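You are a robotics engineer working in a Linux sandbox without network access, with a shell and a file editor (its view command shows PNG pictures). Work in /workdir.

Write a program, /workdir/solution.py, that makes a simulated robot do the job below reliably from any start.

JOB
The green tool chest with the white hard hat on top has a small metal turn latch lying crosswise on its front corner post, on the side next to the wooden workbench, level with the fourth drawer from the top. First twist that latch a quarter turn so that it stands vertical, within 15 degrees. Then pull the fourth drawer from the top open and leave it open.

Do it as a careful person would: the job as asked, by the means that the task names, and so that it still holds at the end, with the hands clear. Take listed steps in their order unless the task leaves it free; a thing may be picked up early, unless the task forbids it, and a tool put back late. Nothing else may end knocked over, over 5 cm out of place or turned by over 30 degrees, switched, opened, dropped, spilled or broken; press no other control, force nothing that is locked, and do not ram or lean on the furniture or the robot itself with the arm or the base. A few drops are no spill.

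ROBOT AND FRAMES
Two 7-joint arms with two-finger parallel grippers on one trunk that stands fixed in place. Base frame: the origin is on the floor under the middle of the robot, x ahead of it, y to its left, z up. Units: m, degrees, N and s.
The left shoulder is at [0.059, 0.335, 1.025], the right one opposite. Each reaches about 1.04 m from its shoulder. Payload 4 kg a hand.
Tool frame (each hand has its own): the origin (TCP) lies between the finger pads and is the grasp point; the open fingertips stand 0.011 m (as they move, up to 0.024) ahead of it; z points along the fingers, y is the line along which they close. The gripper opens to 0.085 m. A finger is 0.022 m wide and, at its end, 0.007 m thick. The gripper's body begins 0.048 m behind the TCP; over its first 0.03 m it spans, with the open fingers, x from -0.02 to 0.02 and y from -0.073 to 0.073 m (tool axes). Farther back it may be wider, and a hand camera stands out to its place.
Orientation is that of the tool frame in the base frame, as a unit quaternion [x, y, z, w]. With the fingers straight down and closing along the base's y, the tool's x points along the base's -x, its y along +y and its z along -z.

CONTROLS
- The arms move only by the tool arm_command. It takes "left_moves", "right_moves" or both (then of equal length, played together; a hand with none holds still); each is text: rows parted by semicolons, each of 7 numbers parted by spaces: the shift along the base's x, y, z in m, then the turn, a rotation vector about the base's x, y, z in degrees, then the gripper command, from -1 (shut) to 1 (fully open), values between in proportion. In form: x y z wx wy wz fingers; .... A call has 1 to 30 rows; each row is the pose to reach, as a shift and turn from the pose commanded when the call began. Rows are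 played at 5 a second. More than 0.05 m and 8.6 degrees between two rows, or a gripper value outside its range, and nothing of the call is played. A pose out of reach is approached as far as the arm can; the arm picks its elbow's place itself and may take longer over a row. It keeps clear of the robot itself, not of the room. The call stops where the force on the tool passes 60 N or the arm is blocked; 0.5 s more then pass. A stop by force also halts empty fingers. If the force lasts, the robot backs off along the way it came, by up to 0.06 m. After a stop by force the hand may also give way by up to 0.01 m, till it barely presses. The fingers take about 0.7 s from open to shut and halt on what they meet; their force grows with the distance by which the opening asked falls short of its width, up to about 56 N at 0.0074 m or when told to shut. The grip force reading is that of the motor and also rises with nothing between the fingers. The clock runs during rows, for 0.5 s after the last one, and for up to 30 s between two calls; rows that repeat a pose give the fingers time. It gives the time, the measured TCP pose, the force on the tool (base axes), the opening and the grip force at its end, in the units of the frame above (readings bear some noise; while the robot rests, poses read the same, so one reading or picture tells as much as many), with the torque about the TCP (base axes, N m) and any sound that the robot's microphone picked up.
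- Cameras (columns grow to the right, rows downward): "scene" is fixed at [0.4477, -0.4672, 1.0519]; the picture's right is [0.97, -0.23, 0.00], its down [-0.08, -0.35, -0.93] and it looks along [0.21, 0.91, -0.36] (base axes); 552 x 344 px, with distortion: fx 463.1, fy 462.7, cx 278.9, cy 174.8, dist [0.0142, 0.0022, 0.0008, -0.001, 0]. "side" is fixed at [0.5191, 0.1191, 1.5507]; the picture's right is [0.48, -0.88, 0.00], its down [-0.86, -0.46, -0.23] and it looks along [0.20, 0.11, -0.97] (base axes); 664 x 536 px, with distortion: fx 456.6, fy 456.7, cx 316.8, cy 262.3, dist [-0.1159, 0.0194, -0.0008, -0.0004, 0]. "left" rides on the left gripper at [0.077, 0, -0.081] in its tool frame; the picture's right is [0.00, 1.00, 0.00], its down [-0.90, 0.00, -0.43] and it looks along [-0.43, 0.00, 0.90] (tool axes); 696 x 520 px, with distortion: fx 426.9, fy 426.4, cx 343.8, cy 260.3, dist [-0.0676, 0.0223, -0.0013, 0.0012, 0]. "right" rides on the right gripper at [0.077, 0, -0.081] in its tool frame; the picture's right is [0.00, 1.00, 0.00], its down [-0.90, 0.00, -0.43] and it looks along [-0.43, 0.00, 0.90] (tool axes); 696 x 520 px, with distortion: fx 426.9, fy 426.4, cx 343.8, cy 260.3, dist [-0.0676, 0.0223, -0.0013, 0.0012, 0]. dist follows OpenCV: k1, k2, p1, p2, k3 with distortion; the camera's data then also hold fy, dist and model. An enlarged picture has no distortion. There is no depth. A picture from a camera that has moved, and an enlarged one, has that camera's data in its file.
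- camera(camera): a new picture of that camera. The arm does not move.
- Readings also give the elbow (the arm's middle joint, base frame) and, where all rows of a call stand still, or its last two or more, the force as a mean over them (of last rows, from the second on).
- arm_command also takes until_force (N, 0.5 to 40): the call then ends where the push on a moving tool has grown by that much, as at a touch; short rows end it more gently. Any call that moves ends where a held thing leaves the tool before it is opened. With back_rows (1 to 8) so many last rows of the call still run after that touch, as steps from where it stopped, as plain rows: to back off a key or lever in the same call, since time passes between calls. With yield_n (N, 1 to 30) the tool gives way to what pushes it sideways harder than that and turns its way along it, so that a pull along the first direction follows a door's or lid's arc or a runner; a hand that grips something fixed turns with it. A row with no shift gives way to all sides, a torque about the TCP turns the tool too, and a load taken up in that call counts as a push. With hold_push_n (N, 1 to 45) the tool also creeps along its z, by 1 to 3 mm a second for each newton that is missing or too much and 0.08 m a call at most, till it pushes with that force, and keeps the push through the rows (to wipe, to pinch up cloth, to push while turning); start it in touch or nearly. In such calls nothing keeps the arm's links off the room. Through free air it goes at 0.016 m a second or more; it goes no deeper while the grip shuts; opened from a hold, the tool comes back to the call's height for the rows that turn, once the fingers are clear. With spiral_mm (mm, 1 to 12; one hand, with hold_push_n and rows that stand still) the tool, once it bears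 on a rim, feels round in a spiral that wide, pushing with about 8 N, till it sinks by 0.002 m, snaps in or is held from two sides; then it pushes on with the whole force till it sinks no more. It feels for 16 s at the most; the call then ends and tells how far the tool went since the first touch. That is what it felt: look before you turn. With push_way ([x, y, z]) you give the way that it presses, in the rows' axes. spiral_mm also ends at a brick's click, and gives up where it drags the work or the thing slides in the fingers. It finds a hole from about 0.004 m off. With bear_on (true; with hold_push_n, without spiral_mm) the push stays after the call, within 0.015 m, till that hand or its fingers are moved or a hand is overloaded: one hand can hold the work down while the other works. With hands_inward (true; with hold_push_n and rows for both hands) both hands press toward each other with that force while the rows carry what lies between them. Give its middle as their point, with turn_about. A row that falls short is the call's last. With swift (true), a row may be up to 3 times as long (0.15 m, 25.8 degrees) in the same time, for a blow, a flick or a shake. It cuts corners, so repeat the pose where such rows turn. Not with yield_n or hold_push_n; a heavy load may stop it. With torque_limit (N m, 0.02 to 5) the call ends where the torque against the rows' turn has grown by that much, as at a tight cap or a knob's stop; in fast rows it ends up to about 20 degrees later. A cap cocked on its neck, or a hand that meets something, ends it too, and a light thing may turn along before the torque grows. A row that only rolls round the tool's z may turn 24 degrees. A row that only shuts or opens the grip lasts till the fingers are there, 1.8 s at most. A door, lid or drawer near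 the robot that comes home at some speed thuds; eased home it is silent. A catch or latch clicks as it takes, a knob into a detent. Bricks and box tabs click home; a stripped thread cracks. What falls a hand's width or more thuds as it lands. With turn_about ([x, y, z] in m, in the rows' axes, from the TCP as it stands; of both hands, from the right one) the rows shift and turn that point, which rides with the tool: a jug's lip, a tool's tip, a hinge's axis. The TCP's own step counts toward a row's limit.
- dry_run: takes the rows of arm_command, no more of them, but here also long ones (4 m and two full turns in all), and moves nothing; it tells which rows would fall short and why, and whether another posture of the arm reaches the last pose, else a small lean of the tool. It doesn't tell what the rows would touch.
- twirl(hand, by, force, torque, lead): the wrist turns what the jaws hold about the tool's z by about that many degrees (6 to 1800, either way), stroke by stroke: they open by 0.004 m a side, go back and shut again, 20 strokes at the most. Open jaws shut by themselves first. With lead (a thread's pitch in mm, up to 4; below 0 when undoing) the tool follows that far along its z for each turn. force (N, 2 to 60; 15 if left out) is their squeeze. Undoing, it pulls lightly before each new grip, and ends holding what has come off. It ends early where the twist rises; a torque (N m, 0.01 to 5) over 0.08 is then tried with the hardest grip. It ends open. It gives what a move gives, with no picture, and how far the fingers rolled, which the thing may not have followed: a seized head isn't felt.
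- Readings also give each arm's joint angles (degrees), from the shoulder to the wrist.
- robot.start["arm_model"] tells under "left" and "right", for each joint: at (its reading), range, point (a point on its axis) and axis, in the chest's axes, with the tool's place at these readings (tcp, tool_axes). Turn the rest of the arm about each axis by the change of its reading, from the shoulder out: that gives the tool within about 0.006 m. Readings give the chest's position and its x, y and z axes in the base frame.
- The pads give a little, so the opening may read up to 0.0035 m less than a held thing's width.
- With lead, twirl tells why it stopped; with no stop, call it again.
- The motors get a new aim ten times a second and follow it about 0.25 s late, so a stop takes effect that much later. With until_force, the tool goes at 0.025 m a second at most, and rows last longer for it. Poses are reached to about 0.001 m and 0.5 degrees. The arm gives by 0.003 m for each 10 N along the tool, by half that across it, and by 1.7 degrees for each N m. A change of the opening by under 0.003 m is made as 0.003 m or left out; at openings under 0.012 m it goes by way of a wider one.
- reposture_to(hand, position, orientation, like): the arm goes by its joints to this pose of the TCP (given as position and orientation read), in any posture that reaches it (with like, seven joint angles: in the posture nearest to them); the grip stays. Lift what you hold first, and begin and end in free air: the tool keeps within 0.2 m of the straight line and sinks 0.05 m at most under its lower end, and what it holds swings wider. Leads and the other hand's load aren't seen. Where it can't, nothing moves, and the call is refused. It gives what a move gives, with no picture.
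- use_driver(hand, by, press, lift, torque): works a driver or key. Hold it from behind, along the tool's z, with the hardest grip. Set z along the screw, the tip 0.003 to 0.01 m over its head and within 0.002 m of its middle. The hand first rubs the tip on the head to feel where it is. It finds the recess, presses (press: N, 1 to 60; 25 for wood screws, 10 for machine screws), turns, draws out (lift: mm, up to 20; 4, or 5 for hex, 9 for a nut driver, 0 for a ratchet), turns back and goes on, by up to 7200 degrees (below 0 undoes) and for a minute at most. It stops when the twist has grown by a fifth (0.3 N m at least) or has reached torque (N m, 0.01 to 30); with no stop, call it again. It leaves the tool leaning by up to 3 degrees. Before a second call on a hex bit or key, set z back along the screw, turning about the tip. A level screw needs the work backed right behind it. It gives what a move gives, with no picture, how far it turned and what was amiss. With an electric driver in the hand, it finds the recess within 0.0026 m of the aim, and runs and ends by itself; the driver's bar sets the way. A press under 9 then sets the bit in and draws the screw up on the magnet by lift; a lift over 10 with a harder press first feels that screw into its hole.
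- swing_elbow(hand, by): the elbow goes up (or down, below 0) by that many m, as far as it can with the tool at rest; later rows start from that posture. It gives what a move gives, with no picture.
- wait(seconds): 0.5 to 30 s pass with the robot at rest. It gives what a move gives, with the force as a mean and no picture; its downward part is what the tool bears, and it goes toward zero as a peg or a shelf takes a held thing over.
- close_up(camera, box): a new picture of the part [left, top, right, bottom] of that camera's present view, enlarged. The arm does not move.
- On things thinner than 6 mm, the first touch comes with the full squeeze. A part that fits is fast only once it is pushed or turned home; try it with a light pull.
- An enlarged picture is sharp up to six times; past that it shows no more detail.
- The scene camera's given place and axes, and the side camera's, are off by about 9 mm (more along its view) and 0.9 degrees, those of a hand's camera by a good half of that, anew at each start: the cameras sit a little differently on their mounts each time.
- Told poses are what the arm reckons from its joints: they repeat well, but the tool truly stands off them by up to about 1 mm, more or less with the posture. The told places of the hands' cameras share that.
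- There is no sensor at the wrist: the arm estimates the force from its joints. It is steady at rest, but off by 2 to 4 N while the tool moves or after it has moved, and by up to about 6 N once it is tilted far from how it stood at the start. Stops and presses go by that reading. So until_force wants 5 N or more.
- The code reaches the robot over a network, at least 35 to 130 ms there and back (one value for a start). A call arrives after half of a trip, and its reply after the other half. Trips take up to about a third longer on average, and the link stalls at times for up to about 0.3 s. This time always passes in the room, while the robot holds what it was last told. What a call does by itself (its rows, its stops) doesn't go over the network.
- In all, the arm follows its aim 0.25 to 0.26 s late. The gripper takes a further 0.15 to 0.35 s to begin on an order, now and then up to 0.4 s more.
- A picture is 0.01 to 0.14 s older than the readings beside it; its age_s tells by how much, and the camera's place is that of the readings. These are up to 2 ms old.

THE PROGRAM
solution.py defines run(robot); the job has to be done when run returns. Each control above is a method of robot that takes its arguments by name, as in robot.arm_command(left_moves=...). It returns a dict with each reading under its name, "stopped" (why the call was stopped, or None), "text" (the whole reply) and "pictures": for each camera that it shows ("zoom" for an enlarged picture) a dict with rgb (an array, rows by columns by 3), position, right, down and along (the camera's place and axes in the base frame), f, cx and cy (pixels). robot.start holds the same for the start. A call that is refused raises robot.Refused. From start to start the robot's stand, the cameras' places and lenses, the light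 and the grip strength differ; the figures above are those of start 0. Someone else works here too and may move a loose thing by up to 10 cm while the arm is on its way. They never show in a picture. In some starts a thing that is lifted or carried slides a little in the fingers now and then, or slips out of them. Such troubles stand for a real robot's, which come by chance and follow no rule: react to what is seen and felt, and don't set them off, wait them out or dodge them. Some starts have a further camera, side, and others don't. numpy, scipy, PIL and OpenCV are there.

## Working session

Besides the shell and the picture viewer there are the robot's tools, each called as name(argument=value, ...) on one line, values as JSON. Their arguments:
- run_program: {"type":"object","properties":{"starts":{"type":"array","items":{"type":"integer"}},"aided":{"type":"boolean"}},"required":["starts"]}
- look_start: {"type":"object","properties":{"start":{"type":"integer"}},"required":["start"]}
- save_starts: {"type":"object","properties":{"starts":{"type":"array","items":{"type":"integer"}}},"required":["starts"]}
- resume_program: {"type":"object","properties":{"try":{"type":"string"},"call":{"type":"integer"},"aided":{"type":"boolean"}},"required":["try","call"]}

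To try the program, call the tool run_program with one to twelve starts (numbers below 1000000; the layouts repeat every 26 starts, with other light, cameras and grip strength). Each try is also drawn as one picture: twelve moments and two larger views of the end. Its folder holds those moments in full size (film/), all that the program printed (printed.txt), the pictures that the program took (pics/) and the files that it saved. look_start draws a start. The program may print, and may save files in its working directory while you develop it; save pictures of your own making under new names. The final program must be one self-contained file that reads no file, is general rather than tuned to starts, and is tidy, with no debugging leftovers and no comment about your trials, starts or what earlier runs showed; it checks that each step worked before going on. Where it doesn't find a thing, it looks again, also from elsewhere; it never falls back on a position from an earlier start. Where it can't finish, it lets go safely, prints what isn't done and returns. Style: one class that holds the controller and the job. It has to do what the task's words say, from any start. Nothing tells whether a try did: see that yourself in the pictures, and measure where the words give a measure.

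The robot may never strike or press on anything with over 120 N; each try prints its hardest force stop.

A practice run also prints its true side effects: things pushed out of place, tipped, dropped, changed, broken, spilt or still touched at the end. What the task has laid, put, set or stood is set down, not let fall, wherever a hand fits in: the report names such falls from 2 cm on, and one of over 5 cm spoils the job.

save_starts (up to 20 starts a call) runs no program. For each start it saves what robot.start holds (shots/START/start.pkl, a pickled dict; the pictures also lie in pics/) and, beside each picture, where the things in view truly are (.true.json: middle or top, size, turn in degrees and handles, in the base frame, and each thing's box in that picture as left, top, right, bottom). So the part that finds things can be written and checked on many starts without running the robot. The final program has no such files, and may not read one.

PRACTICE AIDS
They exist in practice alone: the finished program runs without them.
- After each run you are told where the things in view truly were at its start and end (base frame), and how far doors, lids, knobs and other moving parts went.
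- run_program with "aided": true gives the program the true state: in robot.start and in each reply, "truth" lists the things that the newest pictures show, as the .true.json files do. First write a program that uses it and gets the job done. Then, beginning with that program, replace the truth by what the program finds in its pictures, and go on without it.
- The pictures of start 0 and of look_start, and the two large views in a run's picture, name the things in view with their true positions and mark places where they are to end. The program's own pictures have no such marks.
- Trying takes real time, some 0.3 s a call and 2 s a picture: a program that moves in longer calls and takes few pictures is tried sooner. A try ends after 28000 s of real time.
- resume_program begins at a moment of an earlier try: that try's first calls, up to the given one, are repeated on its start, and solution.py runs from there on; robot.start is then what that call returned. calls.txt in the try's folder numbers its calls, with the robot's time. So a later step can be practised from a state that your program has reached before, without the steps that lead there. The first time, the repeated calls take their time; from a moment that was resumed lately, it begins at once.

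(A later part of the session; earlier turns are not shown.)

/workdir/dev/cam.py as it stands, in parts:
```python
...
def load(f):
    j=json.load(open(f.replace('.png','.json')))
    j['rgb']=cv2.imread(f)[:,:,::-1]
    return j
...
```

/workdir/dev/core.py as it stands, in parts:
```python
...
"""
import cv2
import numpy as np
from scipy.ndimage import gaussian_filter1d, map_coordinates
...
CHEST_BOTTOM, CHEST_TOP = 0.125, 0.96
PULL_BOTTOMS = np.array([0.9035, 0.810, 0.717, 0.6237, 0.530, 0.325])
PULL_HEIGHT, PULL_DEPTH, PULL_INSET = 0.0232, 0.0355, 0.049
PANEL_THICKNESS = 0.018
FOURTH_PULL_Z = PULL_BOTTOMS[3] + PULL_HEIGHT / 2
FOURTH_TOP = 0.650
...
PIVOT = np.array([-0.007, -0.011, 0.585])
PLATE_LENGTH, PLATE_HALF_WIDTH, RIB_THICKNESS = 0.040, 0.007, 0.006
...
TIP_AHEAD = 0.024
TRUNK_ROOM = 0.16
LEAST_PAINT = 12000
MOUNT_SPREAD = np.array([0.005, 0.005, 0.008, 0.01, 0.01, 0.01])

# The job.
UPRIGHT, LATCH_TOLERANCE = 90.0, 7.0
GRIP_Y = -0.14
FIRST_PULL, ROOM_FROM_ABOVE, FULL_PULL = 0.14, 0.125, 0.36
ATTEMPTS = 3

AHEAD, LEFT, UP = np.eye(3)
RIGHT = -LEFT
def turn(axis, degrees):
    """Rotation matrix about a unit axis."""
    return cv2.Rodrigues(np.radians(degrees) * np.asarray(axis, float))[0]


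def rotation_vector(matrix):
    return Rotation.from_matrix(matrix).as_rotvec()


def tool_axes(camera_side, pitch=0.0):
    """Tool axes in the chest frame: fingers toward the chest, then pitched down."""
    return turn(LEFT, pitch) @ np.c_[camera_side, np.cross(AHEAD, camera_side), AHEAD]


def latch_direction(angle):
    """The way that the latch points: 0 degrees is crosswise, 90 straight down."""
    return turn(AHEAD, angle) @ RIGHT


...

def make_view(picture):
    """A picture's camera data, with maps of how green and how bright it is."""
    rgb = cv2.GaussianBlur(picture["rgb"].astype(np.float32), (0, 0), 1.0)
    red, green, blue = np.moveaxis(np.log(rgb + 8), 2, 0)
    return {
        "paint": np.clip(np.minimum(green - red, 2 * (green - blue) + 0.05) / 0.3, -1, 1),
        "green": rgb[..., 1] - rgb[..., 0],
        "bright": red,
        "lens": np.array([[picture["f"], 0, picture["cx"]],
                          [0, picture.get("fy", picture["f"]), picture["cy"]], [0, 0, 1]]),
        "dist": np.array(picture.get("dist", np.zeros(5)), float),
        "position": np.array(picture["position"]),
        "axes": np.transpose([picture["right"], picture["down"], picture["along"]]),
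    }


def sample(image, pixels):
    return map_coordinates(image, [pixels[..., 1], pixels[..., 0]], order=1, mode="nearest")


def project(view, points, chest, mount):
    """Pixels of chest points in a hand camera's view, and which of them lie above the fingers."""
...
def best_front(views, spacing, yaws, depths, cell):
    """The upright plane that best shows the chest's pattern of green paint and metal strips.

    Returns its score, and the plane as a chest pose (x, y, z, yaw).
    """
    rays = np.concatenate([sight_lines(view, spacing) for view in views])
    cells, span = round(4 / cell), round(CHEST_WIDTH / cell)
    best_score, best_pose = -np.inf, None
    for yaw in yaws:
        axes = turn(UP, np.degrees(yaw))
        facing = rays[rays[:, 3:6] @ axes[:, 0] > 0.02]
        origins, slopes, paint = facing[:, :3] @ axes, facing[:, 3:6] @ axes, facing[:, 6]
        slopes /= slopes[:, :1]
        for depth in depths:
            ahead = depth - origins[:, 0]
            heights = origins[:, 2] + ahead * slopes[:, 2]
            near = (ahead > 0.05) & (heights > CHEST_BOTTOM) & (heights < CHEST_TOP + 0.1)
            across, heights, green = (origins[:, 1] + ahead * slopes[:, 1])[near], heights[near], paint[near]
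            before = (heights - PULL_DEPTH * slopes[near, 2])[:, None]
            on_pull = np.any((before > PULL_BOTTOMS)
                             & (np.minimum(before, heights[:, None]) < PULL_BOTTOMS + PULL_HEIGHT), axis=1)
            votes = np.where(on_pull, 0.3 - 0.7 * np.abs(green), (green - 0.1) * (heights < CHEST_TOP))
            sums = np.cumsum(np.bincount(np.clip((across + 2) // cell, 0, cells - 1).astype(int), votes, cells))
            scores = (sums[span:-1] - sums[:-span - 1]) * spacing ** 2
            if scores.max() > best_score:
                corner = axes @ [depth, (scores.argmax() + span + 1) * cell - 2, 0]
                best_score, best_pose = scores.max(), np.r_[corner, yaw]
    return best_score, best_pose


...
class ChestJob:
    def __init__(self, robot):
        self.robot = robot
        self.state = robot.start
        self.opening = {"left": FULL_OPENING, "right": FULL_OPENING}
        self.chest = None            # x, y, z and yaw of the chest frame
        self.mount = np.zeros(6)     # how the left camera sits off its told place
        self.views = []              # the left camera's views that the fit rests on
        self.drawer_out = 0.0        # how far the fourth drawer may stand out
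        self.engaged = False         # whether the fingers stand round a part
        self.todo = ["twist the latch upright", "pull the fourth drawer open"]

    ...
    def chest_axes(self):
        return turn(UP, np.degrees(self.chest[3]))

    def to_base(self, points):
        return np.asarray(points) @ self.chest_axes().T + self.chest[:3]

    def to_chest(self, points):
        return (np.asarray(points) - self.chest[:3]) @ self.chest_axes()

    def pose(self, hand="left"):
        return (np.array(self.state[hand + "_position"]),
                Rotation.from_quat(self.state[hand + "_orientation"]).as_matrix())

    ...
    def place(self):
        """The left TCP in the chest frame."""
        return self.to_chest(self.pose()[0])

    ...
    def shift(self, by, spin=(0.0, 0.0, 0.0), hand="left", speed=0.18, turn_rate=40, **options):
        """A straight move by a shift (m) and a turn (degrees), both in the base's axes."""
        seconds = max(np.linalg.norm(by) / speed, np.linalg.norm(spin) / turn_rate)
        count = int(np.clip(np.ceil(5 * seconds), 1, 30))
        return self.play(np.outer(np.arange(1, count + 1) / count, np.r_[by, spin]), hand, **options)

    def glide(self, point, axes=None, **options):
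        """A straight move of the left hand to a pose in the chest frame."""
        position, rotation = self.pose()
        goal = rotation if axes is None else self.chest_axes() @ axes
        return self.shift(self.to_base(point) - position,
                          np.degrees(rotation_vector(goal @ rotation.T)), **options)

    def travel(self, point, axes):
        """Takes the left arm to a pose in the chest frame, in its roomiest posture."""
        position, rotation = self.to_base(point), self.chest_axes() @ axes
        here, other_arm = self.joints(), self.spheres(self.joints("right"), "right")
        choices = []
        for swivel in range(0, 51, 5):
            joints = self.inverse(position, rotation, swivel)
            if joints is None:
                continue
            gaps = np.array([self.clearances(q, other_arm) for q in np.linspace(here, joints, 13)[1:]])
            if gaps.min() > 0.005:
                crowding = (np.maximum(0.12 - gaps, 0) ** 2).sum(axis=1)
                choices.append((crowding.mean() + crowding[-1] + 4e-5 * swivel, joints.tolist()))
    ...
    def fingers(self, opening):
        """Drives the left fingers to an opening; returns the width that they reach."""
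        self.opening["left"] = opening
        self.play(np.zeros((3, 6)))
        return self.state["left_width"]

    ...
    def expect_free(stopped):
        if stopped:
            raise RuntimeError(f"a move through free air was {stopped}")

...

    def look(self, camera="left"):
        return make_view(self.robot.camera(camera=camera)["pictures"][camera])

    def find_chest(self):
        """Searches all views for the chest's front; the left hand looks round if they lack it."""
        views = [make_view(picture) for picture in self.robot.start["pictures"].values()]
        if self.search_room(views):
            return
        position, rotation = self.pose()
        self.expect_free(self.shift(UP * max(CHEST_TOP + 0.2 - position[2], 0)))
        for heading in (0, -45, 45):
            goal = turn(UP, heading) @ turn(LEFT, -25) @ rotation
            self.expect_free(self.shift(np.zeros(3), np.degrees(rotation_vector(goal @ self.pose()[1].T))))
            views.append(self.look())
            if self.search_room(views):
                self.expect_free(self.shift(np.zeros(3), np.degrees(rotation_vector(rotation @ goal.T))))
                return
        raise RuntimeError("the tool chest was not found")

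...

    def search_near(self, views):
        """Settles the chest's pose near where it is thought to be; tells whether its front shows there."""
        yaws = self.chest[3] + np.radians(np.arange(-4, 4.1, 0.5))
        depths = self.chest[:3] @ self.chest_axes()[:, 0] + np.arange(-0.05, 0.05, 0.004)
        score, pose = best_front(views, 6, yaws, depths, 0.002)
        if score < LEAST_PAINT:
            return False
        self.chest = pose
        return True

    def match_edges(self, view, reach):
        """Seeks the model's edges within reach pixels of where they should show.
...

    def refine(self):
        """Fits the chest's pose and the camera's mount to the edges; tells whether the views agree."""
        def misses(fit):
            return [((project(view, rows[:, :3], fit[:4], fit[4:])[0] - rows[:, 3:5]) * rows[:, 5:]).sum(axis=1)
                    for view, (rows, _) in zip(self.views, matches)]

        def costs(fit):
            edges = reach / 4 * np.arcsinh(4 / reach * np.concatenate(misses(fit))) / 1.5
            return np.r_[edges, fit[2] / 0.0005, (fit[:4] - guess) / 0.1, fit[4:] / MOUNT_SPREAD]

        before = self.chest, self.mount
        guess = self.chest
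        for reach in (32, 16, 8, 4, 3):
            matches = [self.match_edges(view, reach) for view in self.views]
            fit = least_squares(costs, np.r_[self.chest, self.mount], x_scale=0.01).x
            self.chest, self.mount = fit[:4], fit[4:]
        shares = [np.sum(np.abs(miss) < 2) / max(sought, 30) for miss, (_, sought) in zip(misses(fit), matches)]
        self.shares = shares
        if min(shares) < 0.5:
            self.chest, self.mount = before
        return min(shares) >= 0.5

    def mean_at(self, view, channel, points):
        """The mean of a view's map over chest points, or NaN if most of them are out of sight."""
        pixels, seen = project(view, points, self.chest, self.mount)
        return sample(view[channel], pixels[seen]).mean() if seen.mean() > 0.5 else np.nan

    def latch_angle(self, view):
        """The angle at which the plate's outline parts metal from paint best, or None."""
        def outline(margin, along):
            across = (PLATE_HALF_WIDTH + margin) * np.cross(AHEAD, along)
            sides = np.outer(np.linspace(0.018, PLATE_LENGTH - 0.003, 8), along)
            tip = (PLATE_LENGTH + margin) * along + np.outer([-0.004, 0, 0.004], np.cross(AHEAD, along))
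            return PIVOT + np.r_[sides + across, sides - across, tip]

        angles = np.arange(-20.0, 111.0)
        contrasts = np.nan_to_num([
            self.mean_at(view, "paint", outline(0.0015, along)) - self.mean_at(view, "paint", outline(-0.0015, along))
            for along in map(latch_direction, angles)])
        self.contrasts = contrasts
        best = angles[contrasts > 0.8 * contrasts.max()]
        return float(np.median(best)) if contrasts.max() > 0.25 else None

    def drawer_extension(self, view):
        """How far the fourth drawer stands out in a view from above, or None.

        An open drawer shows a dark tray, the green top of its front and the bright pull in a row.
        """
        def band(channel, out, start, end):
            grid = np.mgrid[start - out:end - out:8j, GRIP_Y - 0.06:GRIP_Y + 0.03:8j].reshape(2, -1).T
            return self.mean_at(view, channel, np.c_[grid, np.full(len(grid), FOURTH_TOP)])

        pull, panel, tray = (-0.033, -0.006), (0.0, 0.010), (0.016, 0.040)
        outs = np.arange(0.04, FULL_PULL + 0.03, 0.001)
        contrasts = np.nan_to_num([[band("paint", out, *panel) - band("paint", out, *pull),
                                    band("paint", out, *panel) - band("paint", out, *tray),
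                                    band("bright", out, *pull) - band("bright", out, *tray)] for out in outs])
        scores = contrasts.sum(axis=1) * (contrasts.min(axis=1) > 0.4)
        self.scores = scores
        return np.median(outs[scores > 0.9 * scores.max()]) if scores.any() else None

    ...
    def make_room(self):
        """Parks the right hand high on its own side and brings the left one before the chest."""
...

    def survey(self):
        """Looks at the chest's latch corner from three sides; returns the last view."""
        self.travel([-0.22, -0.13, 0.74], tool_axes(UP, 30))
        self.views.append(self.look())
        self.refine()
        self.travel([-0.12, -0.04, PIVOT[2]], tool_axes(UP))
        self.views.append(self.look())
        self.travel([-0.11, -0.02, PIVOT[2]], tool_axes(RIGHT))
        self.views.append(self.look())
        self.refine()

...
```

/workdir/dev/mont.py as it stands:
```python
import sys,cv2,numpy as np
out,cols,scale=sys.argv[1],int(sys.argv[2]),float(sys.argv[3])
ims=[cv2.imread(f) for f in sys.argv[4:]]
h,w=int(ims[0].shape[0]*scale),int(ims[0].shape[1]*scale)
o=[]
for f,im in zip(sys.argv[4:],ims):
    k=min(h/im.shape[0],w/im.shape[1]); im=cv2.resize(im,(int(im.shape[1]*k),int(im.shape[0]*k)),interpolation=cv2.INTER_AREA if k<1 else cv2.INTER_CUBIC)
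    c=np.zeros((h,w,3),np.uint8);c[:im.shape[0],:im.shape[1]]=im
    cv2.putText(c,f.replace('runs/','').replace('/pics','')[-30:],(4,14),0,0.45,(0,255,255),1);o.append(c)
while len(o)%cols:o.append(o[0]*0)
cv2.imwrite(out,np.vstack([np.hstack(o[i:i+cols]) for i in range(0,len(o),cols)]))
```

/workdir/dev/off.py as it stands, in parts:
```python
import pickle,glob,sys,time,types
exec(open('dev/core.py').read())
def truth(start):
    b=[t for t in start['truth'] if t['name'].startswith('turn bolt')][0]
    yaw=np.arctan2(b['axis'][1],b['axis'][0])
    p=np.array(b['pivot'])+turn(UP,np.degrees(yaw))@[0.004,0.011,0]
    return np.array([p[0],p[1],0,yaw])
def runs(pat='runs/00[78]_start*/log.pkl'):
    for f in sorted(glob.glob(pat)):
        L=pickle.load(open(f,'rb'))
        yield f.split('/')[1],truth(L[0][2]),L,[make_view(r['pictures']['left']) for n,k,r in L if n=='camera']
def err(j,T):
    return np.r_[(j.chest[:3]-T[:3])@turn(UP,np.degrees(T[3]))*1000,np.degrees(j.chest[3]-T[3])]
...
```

```bash
cd /workdir && cp dev/core.py dev/core_v2.py && python - <<'E'
s=open('dev/core.py').read()
def rep(a,b):
    global s
    assert s.count(a)==1,(s.count(a),a)
    s=s.replace(a,b)
rep('        self.shares = shares\n','')
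rep('        self.contrasts = contrasts\n','')
rep('        self.scores = scores\n','')
rep('FIRST_PULL, ROOM_FROM_ABOVE, FULL_PULL = 0.14, 0.125, 0.36\n','FIRST_PULL, ROOM_FROM_ABOVE, FULL_PULL = 0.14, 0.12, 0.36\n')
rep('''LEAST_PAINT = 12000
MOUNT_SPREAD = np.array([0.005, 0.005, 0.008, 0.01, 0.01, 0.01])
''','''
# Seeing: how far a hand camera may sit off (m, rad), and how many pixels make a chest.
MOUNT_SPREAD = np.array([0.005, 0.005, 0.008, 0.01, 0.01, 0.01])
LEAST_PAINT = 12000
''')
rep('''        self.views = []              # the left camera's views that the fit rests on
''','')
rep('''        self.engaged = False         # whether the fingers stand round a part
''','''        self.way_out = None          # opening and distance that free the fingers from a part
''')
rep('''    def look(self, camera="left"):
        return make_view(self.robot.camera(camera=camera)["pictures"][camera])
''','''    def look(self):
        return make_view(self.robot.camera(camera="left")["pictures"]["left"])
''')
a=s.index('        position, rotation = self.pose()\n        self.expect_free(self.shift(UP * max');b=s.index('    def search_near')
s=s[:a]+'''        position, rotation = self.pose()
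        self.expect_free(self.shift(UP * max(CHEST_TOP + 0.2 - position[2], 0)))
        for heading in (0, -45, 45):
            self.expect_free(self.aim(turn(UP, heading) @ turn(LEFT, -25) @ rotation))
            views.append(self.look())
            if self.search_room(views):
                self.expect_free(self.aim(rotation))
                return
        raise RuntimeError("the tool chest was not found")

    def search_room(self, views):
        """Tries the chest's front at every heading and distance; tells whether it shows."""
        yaws, depths = np.radians(np.arange(-120, 121, 3)), np.arange(0.3, 1.4, 0.02)
        self.chest = best_front(views, 14, yaws, depths, 0.01)[1]
        return self.search_near(views)

'''+s[b:]
rep('''        """Settles the chest's pose near where it is thought to be; tells whether its front shows there."""''',
    '''        """Tries the chest's front near where it is thought to be; tells whether it shows."""''')
rep('''    def glide(self, point''','''    def aim(self, rotation):
        """Turns the left hand in place to tool axes given in the base frame."""
        return self.shift(np.zeros(3), np.degrees(rotation_vector(rotation @ self.pose()[1].T)))

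    def glide(self, point''')
a=s.index('    def refine(self)');b=s.index('    def mean_at')
s=s[:a]+'''    def refine(self, views):
        """Fits the chest's pose and the camera's mount to the edges; tells whether all views agree."""
        def misses(fit):
            return [((project(view, rows[:, :3], fit[:4], fit[4:])[0] - rows[:, 3:5]) * rows[:, 5:]).sum(axis=1)
                    for view, (rows, _) in zip(views, matches)]

        def costs(fit):
            edges = reach / 6 * np.arcsinh(4 / reach * np.concatenate(misses(fit)))
            off_floor = fit[2] / 0.0005
            return np.r_[edges, off_floor, (fit[:4] - chest) / 0.1, fit[4:] / MOUNT_SPREAD]

        chest, mount = self.chest, self.mount
        for reach in (32, 16, 8, 4, 3):
            matches = [self.match_edges(view, reach) for view in views]
            best = least_squares(costs, np.r_[self.chest, self.mount], x_scale=0.01).x
            self.chest, self.mount = best[:4], best[4:]
        agreed = all(np.sum(np.abs(miss) < 2) >= max(sought / 2, 15)
                     for miss, (_, sought) in zip(misses(best), matches))
        if not agreed:
            self.chest, self.mount = chest, mount
        return agreed

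'''+s[b:]
a=s.index('    def latch_angle');b=s.index('    def drawer_extension')
s=s[:a]+'''    def latch_angle(self, view):
        """The angle at which the plate's outline parts metal from paint best, or None."""
        def paint_beside(along, margin):
            across = np.cross(AHEAD, along)
            middle = np.outer(np.linspace(0.018, PLATE_LENGTH - 0.003, 8), along)
            side = (PLATE_HALF_WIDTH + margin) * across
            tip = (PLATE_LENGTH + margin) * along + np.outer([-0.004, 0, 0.004], across)
            return self.mean_at(view, "paint", PIVOT + np.r_[middle + side, middle - side, tip])

        angles = np.arange(-20.0, 111.0)
        contrasts = np.nan_to_num([paint_beside(along, 0.0015) - paint_beside(along, -0.0015)
                                   for along in map(latch_direction, angles)])
        if contrasts.max() < 0.4:
            return None
        return np.median(angles[contrasts > 0.8 * contrasts.max()])

'''+s[b:]
a=s.index('    def survey(self)')
s=s[:a]+'''    def survey(self, expected_angle, back):
        """Looks at the latch's corner from three sides; returns the latch's angle, or None."""
        self.travel([-0.22 - back, -0.13, 0.74 + back], tool_axes(UP, 30))
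        views = [self.look()]
        if not (self.search_near(views) and self.refine(views)):
            return None
        self.travel([-0.12 - back, -0.04, PIVOT[2]], tool_axes(UP))
        views.append(self.look())
        along = latch_direction(expected_angle)
        self.travel(PIVOT + 0.008 * along - (0.105 + back) * AHEAD, tool_axes(along))
        views.append(self.look())
        return self.latch_angle(views[-1]) if self.refine(views) else None

    def take(self, grip, axes, width, way_out):
        """Eases the open fingers round a part and shuts them; tells whether they hold it."""
        self.way_out = way_out
        if self.glide(grip, axes, speed=0.05, until_force=10):
            self.shift(-0.005 * self.pose()[1][:, 2])
        return abs(self.fingers(0.0) - width) < 0.003 + width / 10

    def let_go(self):
        """Opens the fingers and draws the hand straight back."""
        opening, distance = self.way_out
        self.fingers(opening)
        self.way_out = None
        self.expect_free(self.shift(-distance * self.pose()[1][:, 2], speed=0.1))

    def twist_latch(self, angle):
        """Pinches the rib where it stands and rolls the wrist about the latch's pivot."""
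        along = latch_direction(angle)
        grip = PIVOT + 0.008 * along - (0.004 + TIP_AHEAD) * AHEAD
        self.opening["left"] = 0.03
        self.expect_free(self.glide(grip - 0.04 * AHEAD, tool_axes(along)))
        if self.take(grip, tool_axes(along), RIB_THICKNESS, way_out=(0.025, 0.075)):
            self.shift(np.zeros(3), (UPRIGHT + 1.5 - angle) * self.chest_axes()[:, 0], turn_rate=30,
                       torque_limit=2.0, turn_about=(self.to_base(PIVOT) - self.pose()[0]).tolist())
        self.let_go()

    def stand_latch_upright(self):
        """Twists the latch until it is seen to stand upright; returns its angle."""
        expected = CROSSWISE
        for attempt in range(ATTEMPTS):
            angle = self.survey(expected, back=0.02 * attempt)
            if angle is None:
                continue
            if abs(angle - UPRIGHT) > LATCH_TOLERANCE:
                self.twist_latch(angle)
                angle = self.latch_angle(self.look())
            if angle is not None and abs(angle - UPRIGHT) <= LATCH_TOLERANCE:
                return angle
            expected = UPRIGHT if angle is None else angle
        raise RuntimeError("the latch was not seen to stand upright")

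    def pull_to(self, goal):
        """Draws the held drawer out along its runners; tells whether the grip lasted."""
        before, width = self.place()[0], self.state["left_width"]
        self.shift((self.drawer_out - goal) * self.chest_axes()[:, 0], speed=0.06)
        self.drawer_out += before - self.place()[0]
        return abs(self.state["left_width"] - width) < 0.004

    def pull_from_front(self, least_out):
        """Pinches the pull from the front, draws the drawer part way out and rises above it."""
        grip = np.array([-0.008 - TIP_AHEAD, GRIP_Y, FOURTH_PULL_Z])
        self.travel(grip - min(self.drawer_out + 0.07, FIRST_PULL + 0.04) * AHEAD, tool_axes(RIGHT))
        self.fingers(0.05)
        held = self.take(grip - least_out * AHEAD, tool_axes(RIGHT), PULL_HEIGHT, way_out=(0.05, 0.04))
        if held:
            self.drawer_out = grip[0] - self.place()[0]
            held = self.pull_to(FIRST_PULL)
        self.let_go()
        above = np.array([-FIRST_PULL - 0.01, GRIP_Y, FOURTH_TOP + 0.12])
        self.expect_free(self.glide(above - 0.07 * AHEAD, tool_axes(RIGHT, 45)))
        self.travel(above, tool_axes(RIGHT, 90))
        return held

    def pull_from_above(self, goal):
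        """Straddles the drawer's front and its pull from above and draws the drawer out."""
        thickness = PANEL_THICKNESS + PULL_DEPTH
        grip = np.array([thickness / 2 - PULL_DEPTH - self.drawer_out, GRIP_Y, FOURTH_PULL_Z])
        self.opening["left"] = 0.078
        self.expect_free(self.glide(grip + 0.06 * UP, tool_axes(RIGHT, 90)))
        held = self.take(grip, tool_axes(RIGHT, 90), thickness, way_out=(0.078, 0.13)) and self.pull_to(goal)
        self.let_go()
        return held

    def measure_drawer(self):
        """How far the drawer is seen to stand out, from one of two places above it, or None."""
        extension = self.drawer_extension(self.look())
        if extension is None:
            self.expect_free(self.glide(self.place() + [-0.02, 0.03, 0.05]))
            extension = self.drawer_extension(self.look())
        return extension

    def open_drawer(self):
        """Pulls the drawer out, from above once there is room for that; returns how far."""
        goal = min(FULL_PULL, -self.to_chest(np.zeros(3))[0] - PULL_DEPTH - TRUNK_ROOM)
        least_out = 0.0
        for _ in range(2 * ATTEMPTS):
            held = self.pull_from_front(least_out) if least_out < ROOM_FROM_ABOVE else self.pull_from_above(goal)
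            seen = self.measure_drawer()
            if seen is not None:
                least_out = self.drawer_out = seen
            elif held:
                least_out = self.drawer_out
            if least_out > goal - 0.025:
                return least_out
        raise RuntimeError(f"the drawer came out by only {least_out:.2f} m")

    def work(self):
        self.find_chest()
        self.make_room()
        angle = self.stand_latch_upright()
        self.todo.pop(0)
        extension = self.open_drawer()
        print(f"Done: the latch is turned by {angle:.0f} degrees and the drawer stands {extension:.2f} m out.")

    def run(self):
        try:
            self.work()
        except (RuntimeError, self.robot.Refused) as trouble:
            print(f"Not done: {', '.join(self.todo)} ({trouble}).")
            if self.way_out:
                with suppress(RuntimeError, self.robot.Refused):
                    self.let_go()


def run(robot):
    ChestJob(robot).run()
'''
rep('UPRIGHT, LATCH_TOLERANCE = 90.0, 7.0','CROSSWISE, UPRIGHT, LATCH_TOLERANCE = 0.0, 90.0, 7.0')
rep('import cv2\n','from contextlib import suppress\n\nimport cv2\n')
open('dev/core.py','w').write(s)
E
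cat > dev/off2.py <<'E'
from off import *
for name,T,L,V in runs():
    j=ChestJob(types.SimpleNamespace(start=L[0][2]))
    j.find_chest();ok=[j.search_near(V[:1]),j.refine(V[:1]),j.refine(V[:3])]
    print(name,ok,err(j,T),[j.latch_angle(v) for v in V],[None if d is None else round(float(d),3) for d in map(j.drawer_extension,V)])
E
python dev/off2.py | sed 's/np.float64//g' && cp dev/core.py solution.py && python -m pyflakes solution.py 2>&1 | head; awk 'length>118' solution.py
```

```text
007_start1 [True, True, True] [-0.5 -1.2 -0.  -0.3] [(2.5), (1.0), (1.0), (90.0), None, None] [None, None, None, None, 0.14, 0.359]
007_start2 [True, True, True] [-0.2 -0.6 -0.1 -0.2] [(2.0), (1.5), (1.5), (91.0), None, None] [None, None, None, None, 0.14, 0.36]
007_start5 [True, True, True] [-1.1 -0.8 -0.3 -0.3] [(2.5), (0.5), (0.5), (90.5), None, None] [None, None, None, None, 0.14, 0.358]
008_start12 [True, True, True] [-2.   0.4 -0.2 -0.1] [(2.0), (1.5), (0.5), (90.0), None, None] [None, None, None, None, 0.139, 0.359]
008_start14 [True, True, True] [-0.3  1.   0.9 -0.1] [(1.0), (1.0), (0.5), (91.0), None, None] [None, None, None, None, 0.14, 0.36]
008_start16 [True, True, True] [-0.3 -0.2  0.3 -0.2] [(2.0), (1.0), (0.5), (90.0), None, None] [None, None, None, None, 0.14, 0.359]
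008_start22 [True, True, True] [-1.   0.2  0.3 -0. ] [(2.0), (1.0), (1.5), (90.5), None, None] [None, None, None, None, 0.141, 0.36]
008_start3 [True, True, True] [-1.2 -0.5 -0.5 -0.1] [(2.0), (1.5), (0.5), (90.0), None, None] [None, None, None, None, 0.14, 0.359]
008_start4 [True, True, True] [-0.3 -0.5 -0.1 -0.1] [(1.5), (1.0), (0.5), (92.0), None, None] [None, None, None, None, 0.141, 0.36]
008_start6 [True, True, True] [-1.5  1.2  0.3 -0. ] [(1.5), (0.5), (0.5), (91.0), None, None] [None, None, None, None, 0.139, 0.359]
008_start7 [True, True, True] [-1.2  0.1 -0.  -0. ] [(2.5), (1.5), (0.5), (90.0), None, None] [None, None, None, None, 0.141, 0.359]
008_start8 [False, True, True] [-0.7 -0.3 -0.1 -0.1] [(3.0), (1.0), (1.5), (90.0), None, None] [None, None, None, None, 0.14, 0.359]
008_start9 [True, True, True] [-0.6  1.1 -0.5 -0. ] [(2.5), (1.0), (0.5), (91.0), None, None] [None, None, None, None, 0.142, 0.361]
python3.13: No module named pyflakes
```

```bash
cd /workdir && cat > dev/cast.py <<'E'
from off import *
import json,os
np.set_printoptions(precision=2,suppress=True,linewidth=220)
def logs(p):
    r,g,b=np.moveaxis(np.log(cv2.GaussianBlur(p['rgb'].astype(np.float32),(0,0),1)+8),2,0);return r,g,b
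for name,T,L,V in runs():
    P=[r['pictures']['left'] for n,k,r in L if n=='camera']
    j=ChestJob(types.SimpleNamespace(start=L[0][2]));j.chest=T.copy()
    sc=best_front(V[:1],6,T[3]+np.radians(np.arange(-2,2.1,1)),T[:3]@j.chest_axes()[:,0]+np.arange(-0.02,0.02,0.004),0.002)[0]
    j.refine(V[:3])
    r,g,b=logs(P[0])
    pts=np.array([[0,y,z] for y in np.linspace(-0.3,-0.06,12) for z in (0.66,0.67,0.68,0.57,0.42,0.45)])
    px,seen=project(V[0],pts,j.chest,j.mount)
    pt=[np.median(sample(c,px[seen])) for c in (g-r,g-b,np.exp(g))]
    pts=np.array([[-0.018,y,z+0.0232] for y in np.linspace(-0.3,-0.06,12) for z in PULL_BOTTOMS[3:]])
    px,seen=project(V[0],pts,j.chest,j.mount)
    fl=[np.median(sample(c,px[seen])) for c in (g-r,g-b,np.exp(g))]
    m=np.zeros(r.shape,bool);m[470:515,20:90]=True;m[470:515,600:670]=True
    print(name,'score %dk'%(sc/1000),'paint',np.array(pt),'flange',np.array(fl),'finger',np.array([np.median(c[m]) for c in (g-r,g-b,np.exp(g))]),'pct g-r',np.percentile(g-r,[10,50,90,97]))
E
python dev/cast.py; python dev/mont.py v1.png 3 0.8 runs/008_start{8,9,16}/pics/006_left.png
```

```text
007_start1 score 66k paint [ 0.35  0.35 69.46] flange [  0.03   0.07 109.18] finger [-0.    0.01 54.68] pct g-r [-0.35 -0.07  0.33  0.4 ]
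007_start2 score 55k paint [ 0.3   0.36 91.99] flange [  0.01   0.08 130.24] finger [-0.04  0.   66.86] pct g-r [-0.36 -0.11  0.26  0.32]
007_start5 score 65k paint [ 0.33  0.26 81.46] flange [  0.06   0.04 110.46] finger [ 0.01 -0.04 50.41] pct g-r [-0.33 -0.05  0.32  0.36]
008_start12 score 73k paint [  0.4    0.34 105.39] flange [  0.09   0.06 148.17] finger [  0.03  -0.01 100.62] pct g-r [-0.31 -0.03  0.37  0.42]
008_start14 score 73k paint [  0.4    0.33 128.55] flange [  0.09   0.08 168.59] finger [  0.05  -0.04 100.83] pct g-r [-0.31 -0.03  0.37  0.42]
008_start16 score 59k paint [ 0.33  0.39 99.1 ] flange [ -0.01   0.1  146.25] finger [-0.06  0.03 83.96] pct g-r [-0.42 -0.1   0.29  0.34]
008_start22 score 54k paint [ 0.29  0.38 82.85] flange [  0.05   0.12 107.63] finger [-0.05  0.03 63.17] pct g-r [-0.37 -0.11  0.26  0.32]
008_start3 score 68k paint [ 0.34  0.39 73.91] flange [  0.03   0.06 123.72] finger [ 0.    0.01 53.19] pct g-r [-0.34 -0.08  0.33  0.39]
008_start4 score 66k paint [ 0.37  0.31 78.97] flange [  0.03   0.02 133.57] finger [ 0.02 -0.06 69.89] pct g-r [-0.36 -0.08  0.33  0.43]
008_start6 score 57k paint [ 0.31  0.43 93.65] flange [ -0.01   0.1  137.15] finger [-0.06  0.05 75.44] pct g-r [-0.39 -0.12  0.28  0.34]
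008_start7 score 64k paint [ 0.33  0.34 79.02] flange [  0.02   0.06 121.86] finger [-0.02 -0.02 61.62] pct g-r [-0.35 -0.08  0.31  0.37]
008_start8 score 7k paint [ 0.16  0.49 69.45] flange [ -0.09   0.16 102.52] finger [-0.15  0.1  47.79] pct g-r [-0.49 -0.23  0.14  0.2 ]
008_start9 score 66k paint [ 0.31  0.35 79.89] flange [  0.03   0.04 130.55] finger [ 0.   -0.01 58.89] pct g-r [-0.31 -0.07  0.3   0.35][ WARN:0@0.008] global loadsave.cpp:275 findDecoder imread_('runs/008_start8/pics/006_left.png'): can't open/read file: check file path/integrity
[ WARN:0@0.020] global loadsave.cpp:275 findDecoder imread_('runs/008_start16/pics/006_left.png'): can't open/read file: check file path/integrity
Traceback (most recent call last):
  File "/workdir/dev/mont.py", line 4, in <module>
    h,w=int(ims[0].shape[0]*scale),int(ims[0].shape[1]*scale)
            ^^^^^^^^^^^^
AttributeError: 'NoneType' object has no attribute 'shape'
```

View /workdir/v1.png

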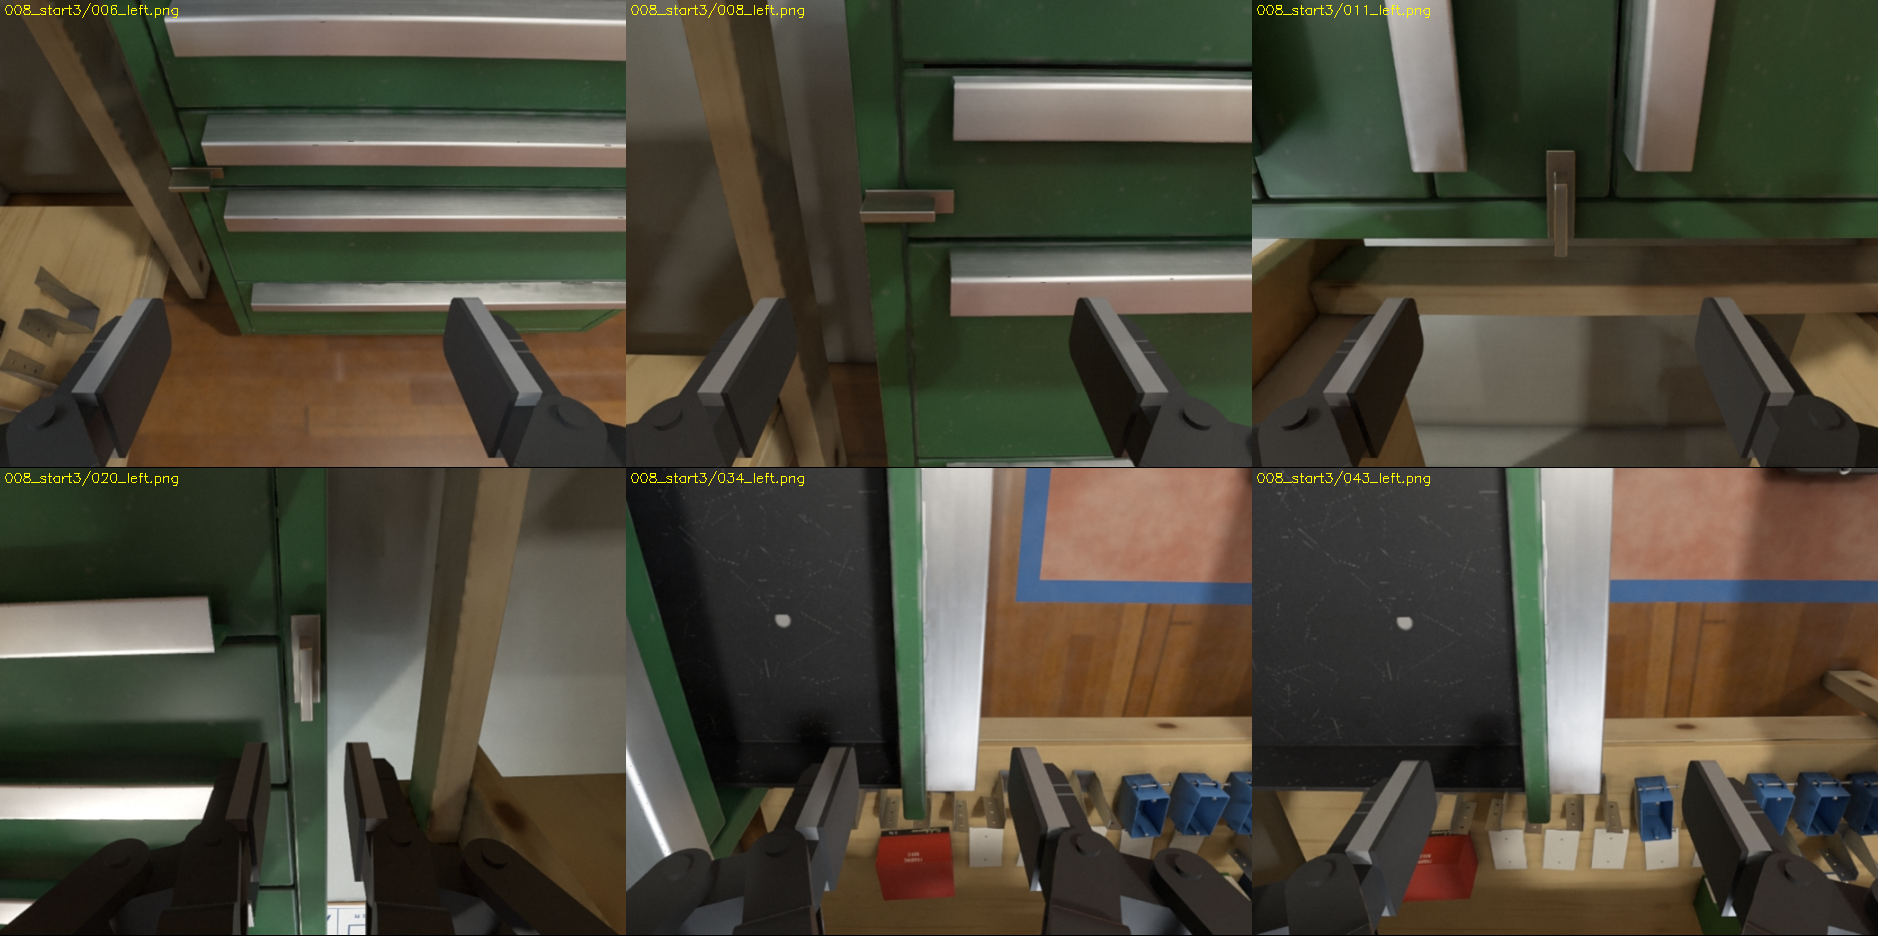

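```bash
cd /workdir && python - <<'E'
s=open('dev/core.py').read()
a='''    return {
        "paint": np.clip(np.minimum(green - red, 2 * (green - blue) + 0.05) / 0.3, -1, 1),
'''
b='''    # The first term is blind to warm or cool light; the others rule out wood and blue things.
    paint = np.min([green - 0.6 * red - 0.4 * blue - 0.03, green - red + 0.12, 2 * (green - blue) + 0.05], axis=0)
    return {
        "paint": np.clip(paint / 0.27, -1, 1),
'''
assert a in s
open('dev/core.py','w').write(s.replace(a,b))
E
cat > dev/stress.py <<'E'
from off import *
from multiprocessing import Pool
import json,os
cv2.setNumThreads(1)
MODS={'plain':([1,1,1],0,0),'warm':([1.15,1,0.87],0,0),'cool':([0.87,1,1.15],0,0),'magenta':([1.05,0.96,1.05],0,0),'greenish':([0.95,1.03,0.95],0,0),'darknoisy':([.6,.6,.6],5,1.0),'bright':([1.5,1.5,1.5],2,0)}
def mod(p,m):
    g,n,bl=MODS[m];x=p['rgb'].astype(np.float32)*g
    if bl:x=cv2.GaussianBlur(x,(0,0),bl)
    x=x+np.random.default_rng(1).normal(0,n,x.shape) if n else x
    return dict(p,rgb=np.clip(x,0,255).astype(np.uint8))
def one(a):
    f,m=a;L=pickle.load(open(f,'rb'));T=truth(L[0][2]);st=L[0][2]
    V=[make_view(mod(r['pictures']['left'],m)) for n,k,r in L if n=='camera']
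    j=ChestJob(types.SimpleNamespace(start=st))
    ok0=j.search_room([make_view(mod(p,m)) for c,p in st['pictures'].items() if c!='side']);e0=err(j,T)
    sc=best_front(V[:1],6,T[3]+np.radians(np.arange(-2,2.1,1)),T[:3]@turn(UP,np.degrees(T[3]))[:,0]+np.arange(-0.02,0.02,0.004),0.002)[0]
    ok=[ok0,j.search_near(V[:1]),j.refine(V[:1]),j.refine(V[:3])]
    n=lambda x:np.nan if x is None else x
    return np.r_[all(ok),sc/1000,e0[[0,1,3]],err(j,T),n(j.latch_angle(V[2])),n(j.latch_angle(V[3])),1000*n(j.drawer_extension(V[4])),1000*n(j.drawer_extension(V[5])),sum(j.drawer_extension(v) is not None for v in V[:4])]
if __name__=='__main__':
  F=sorted(glob.glob('runs/00[78]_start*/log.pkl'))
  with Pool(min(8,os.cpu_count())) as P:
    for m in MODS:
        R=np.array(P.map(one,[(f,m) for f in F]))
        print(m,'ok',int(R[:,0].sum()),'nan',np.isnan(R).sum(0)[-5:-1]);print('  min',np.nanmin(R,0)[1:]);print('  max',np.nanmax(R,0)[1:],flush=True)
E
nproc; OMP_NUM_THREADS=1 OPENBLAS_NUM_THREADS=1 python dev/stress.py
```

```text
2
plain ok 11 nan [2 2 0 0]
  min [ 49.9 -18.4  -7.   -1.   -2.7  -1.2  -0.5  -0.3   0.5  89.5 136.  355.5   0. ]
  max [ 81.9   2.1  28.2   2.   -0.2  33.8   0.9  -0.    1.5  92.  142.  360.5   0. ]
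warm ok 12 nan [0 0 0 0]
  min [   8.4  -18.4 -100.9   -1.    -1.7   -1.3   -0.5   -0.3    0.5   89.5  138.5  358.5    0. ]
  max [ 72.9   2.    5.9   2.   -0.1   1.2   1.   -0.    1.5  92.  142.  360.5   0. ]
cool ok 2 nan [11 11 11 11]
  min [  46.1 -637.2  -49.1   -2.  -594.9   -0.4   -0.2   -0.5    0.5   90.5  138.5  358.5    0. ]
  max [ 75.9  12.7 506.7  37.5   2.5 452.6   0.4  35.    1.5  90.5 139.5 359.    0. ]
magenta ok 13 nan [0 0 0 0]
  min [  13.1  -18.4 -125.8   -2.    -1.7   -1.3   -0.5   -0.3    0.    89.5  138.5  358.     0. ]
  max [ 54.6   5.4   6.2   2.   -0.2   1.3   1.   -0.    1.5  92.  142.  360.5   0. ]
greenish ok 3 nan [ 9 10  9  9]
  min [ 69.1 -26.4  -9.5  -1.   -9.2  -0.4  -0.1  -0.5  -1.5  90.  133.  352.5   0. ]
  max [ 84.   -0.4  44.    2.5   2.5 108.2   0.3   0.6   1.5  91.5 140.  359.    0. ]
darknoisy ok 11 nan [2 2 0 0]
  min [ 46.1 -18.4  -7.   -1.   -1.8  -1.   -0.6  -0.4   0.   89.5 135.5 354.5   0. ]
  max [ 79.6   2.1  18.2   2.    0.2  41.    0.8   0.1   1.5  92.  142.  360.5   0. ]
bright ok 11 nan [0 2 0 0]
  min [ 55.7 -18.4  -7.   -1.   -2.5  -1.2  -0.5  -0.4  -2.5  90.  136.5 355.5   0. ]
  max [ 83.3   2.1  28.2   2.   -0.2  33.4   0.8   0.    1.5  92.  142.  360.5   0. ]
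```

```bash
cd /workdir && python - <<'E'
s=open('dev/core.py').read()
a=s.index('def make_view');b=s.index('        "lens": np.array')
s=s[:a]+'''def colour_cast(picture):
    """The light's tint in a hand camera's picture, read off the open gripper's grey knuckles."""
    x, y = np.mgrid[0.56:0.68:20j, 0.44:0.54:20j].reshape(2, -1)
    pixels = np.c_[np.r_[-x, x], np.r_[y, y]] * picture["f"] + [picture["cx"], picture["cy"]]
    rgb = cv2.GaussianBlur(picture["rgb"].astype(np.float32), (0, 0), 2.0)
    grey = np.array([sample(rgb[..., channel], pixels) for channel in range(3)]) + 1
    return np.clip(np.median(grey / grey[1], axis=1), 0.7, 1.4)


def make_view(picture, cast):
    """A picture's camera data, with maps of how green and how bright it is."""
    rgb = cv2.GaussianBlur(picture["rgb"].astype(np.float32), (0, 0), 1.0) / cast
    red, green, blue = np.moveaxis(np.log(rgb + 8), 2, 0)
    return {
        "paint": np.clip(np.minimum(green - red, 2 * (green - blue)) / 0.3, -1, 1),
        "green": rgb[..., 1] - rgb[..., 0],
        "bright": red,
'''+s[b:]
def rep(a,b):
    global s
    assert s.count(a)==1,(s.count(a),a)
    s=s.replace(a,b)
rep('(green - 0.1) * (heights','(green - 0.3) * (heights')
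rep('''["pictures"]["left"])''','''["pictures"]["left"], self.casts["left"])''')
rep('''        views = [make_view(picture) for picture in self.robot.start["pictures"].values()]
''','''        room_cast = (self.casts["left"] + self.casts["right"]) / 2
        views = [make_view(picture, self.casts.get(name, room_cast))
                 for name, picture in self.robot.start["pictures"].items()]
''')
rep('''        self.chest = None ''','''        self.casts = {hand: colour_cast(robot.start["pictures"][hand]) for hand in self.opening}
        self.chest = None ''')
open('dev/core.py','w').write(s)

s=open('dev/off.py').read()
s=s.replace("[make_view(r['pictures']['left']) for","[make_view(r['pictures']['left'],colour_cast(L[0][2]['pictures']['left'])) for")
open('dev/off.py','w').write(s)
s=open('dev/stress.py').read()
s=s.replace("""    V=[make_view(mod(r['pictures']['left'],m)) for n,k,r in L if n=='camera']
    j=ChestJob(types.SimpleNamespace(start=st))
    ok0=j.search_room([make_view(mod(p,m)) for c,p in st['pictures'].items() if c!='side']);e0=err(j,T)
""","""    st=dict(st,pictures={c:mod(p,m) for c,p in st['pictures'].items() if c!='side'})
    j=ChestJob(types.SimpleNamespace(start=st))
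    V=[make_view(mod(r['pictures']['left'],m),j.casts['left']) for n,k,r in L if n=='camera']
    j.find_chest();ok0=True;e0=err(j,T)
""")
open('dev/stress.py','w').write(s)
E
OMP_NUM_THREADS=1 OPENBLAS_NUM_THREADS=1 python dev/stress.py
cat > dev/knuck.py <<'E'
from off import *
import os
ims=[];C=[]
for i in sorted(map(int,os.listdir('shots'))):
    s=pickle.load(open(f'shots/{i}/start.pkl','rb'))
    for h in('left','right'):
        p=s['pictures'][h];C.append(np.r_[i,p['f'],colour_cast(p)[[0,2]]*100])
        im=p['rgb'][:,:,::-1].copy()
        for sg in(-1,1):cv2.rectangle(im,(int(p['cx']+sg*.56*p['f']),int(p['cy']+.44*p['f'])),(int(p['cx']+sg*.68*p['f']),int(p['cy']+.54*p['f'])),(0,255,255),2)
        ims.append(cv2.resize(im[330:],None,fx=.33,fy=.33,interpolation=cv2.INTER_AREA))
while len(ims)%7:ims.append(ims[0]*0)
cv2.imwrite('v2.png',np.vstack([np.hstack(ims[i:i+7]) for i in range(0,len(ims),7)]))
C=np.array(C);print(C.min(0),C.max(0),C.std(0),(C[::2]-C[1::2]).std(0))
E
python dev/knuck.py
```

```text
plain ok 13 nan [0 0 0 0]
  min [ 46.8 -18.4 -46.9  -1.   -2.1  -1.3  -0.5  -0.3   0.5  90.  138.5 357.5   0. ]
  max [ 62.5   2.    4.4   2.   -0.2   1.3   0.8  -0.    1.5  92.5 142.  360.5   0. ]
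warm ok 13 nan [0 0 0 0]
  min [ 44.8 -18.4 -77.8  -1.   -2.2  -1.3  -0.5  -0.3   0.5  90.  138.5 357.5   0. ]
  max [ 61.9   2.    4.4   2.   -0.1   1.3   0.9  -0.    1.5  92.5 142.  360.5   0. ]
cool ok 13 nan [0 0 0 0]
  min [ 46.  -18.4 -77.8  -1.   -1.9  -1.3  -0.5  -0.3   0.5  90.  138.5 357.5   0. ]
  max [ 62.2   2.    4.4   2.   -0.2   1.3   0.9  -0.    1.5  92.5 142.  360.5   0. ]
magenta ok 13 nan [0 0 0 0]
  min [ 46.7 -18.4 -86.1  -1.   -2.   -1.3  -0.5  -0.3   0.5  90.  138.5 357.5   0. ]
  max [ 62.    0.5   4.4   2.   -0.1   1.3   0.9  -0.    1.5  92.  142.  360.5   0. ]
greenish ok 13 nan [0 0 0 0]
  min [ 47.8 -18.4 -78.9  -1.   -2.1  -1.3  -0.5  -0.3   0.5  90.  138.5 357.5   0. ]
  max [ 61.8   2.    4.4   2.   -0.2   1.3   0.8  -0.    1.5  92.  142.  360.5   0. ]
darknoisy ok 13 nan [0 0 0 0]
  min [ 45.  -18.4 -99.7  -1.   -1.8  -0.9  -0.7  -0.4  -0.5  88.5 137.5 357.5   0. ]
  max [ 61.2   2.    4.4   2.    0.3   1.3   0.7   0.1   1.5  92.  141.5 360.5   0. ]
bright ok 13 nan [0 0 0 1]
  min [ 47.8 -18.4 -46.9  -1.   -1.7  -1.2  -0.5  -0.3   0.5  90.  137.5 356.5   0. ]
  max [ 62.2   2.    4.4   2.   -0.3   1.2   0.8  -0.    1.5  92.5 142.  360.5   0. ]
[  0.  426.9  94.8  83.3] [ 45.  426.9 123.6 109.6] [13.3  0.   5.7  5.5] [0.  0.  4.3 3.8]
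```

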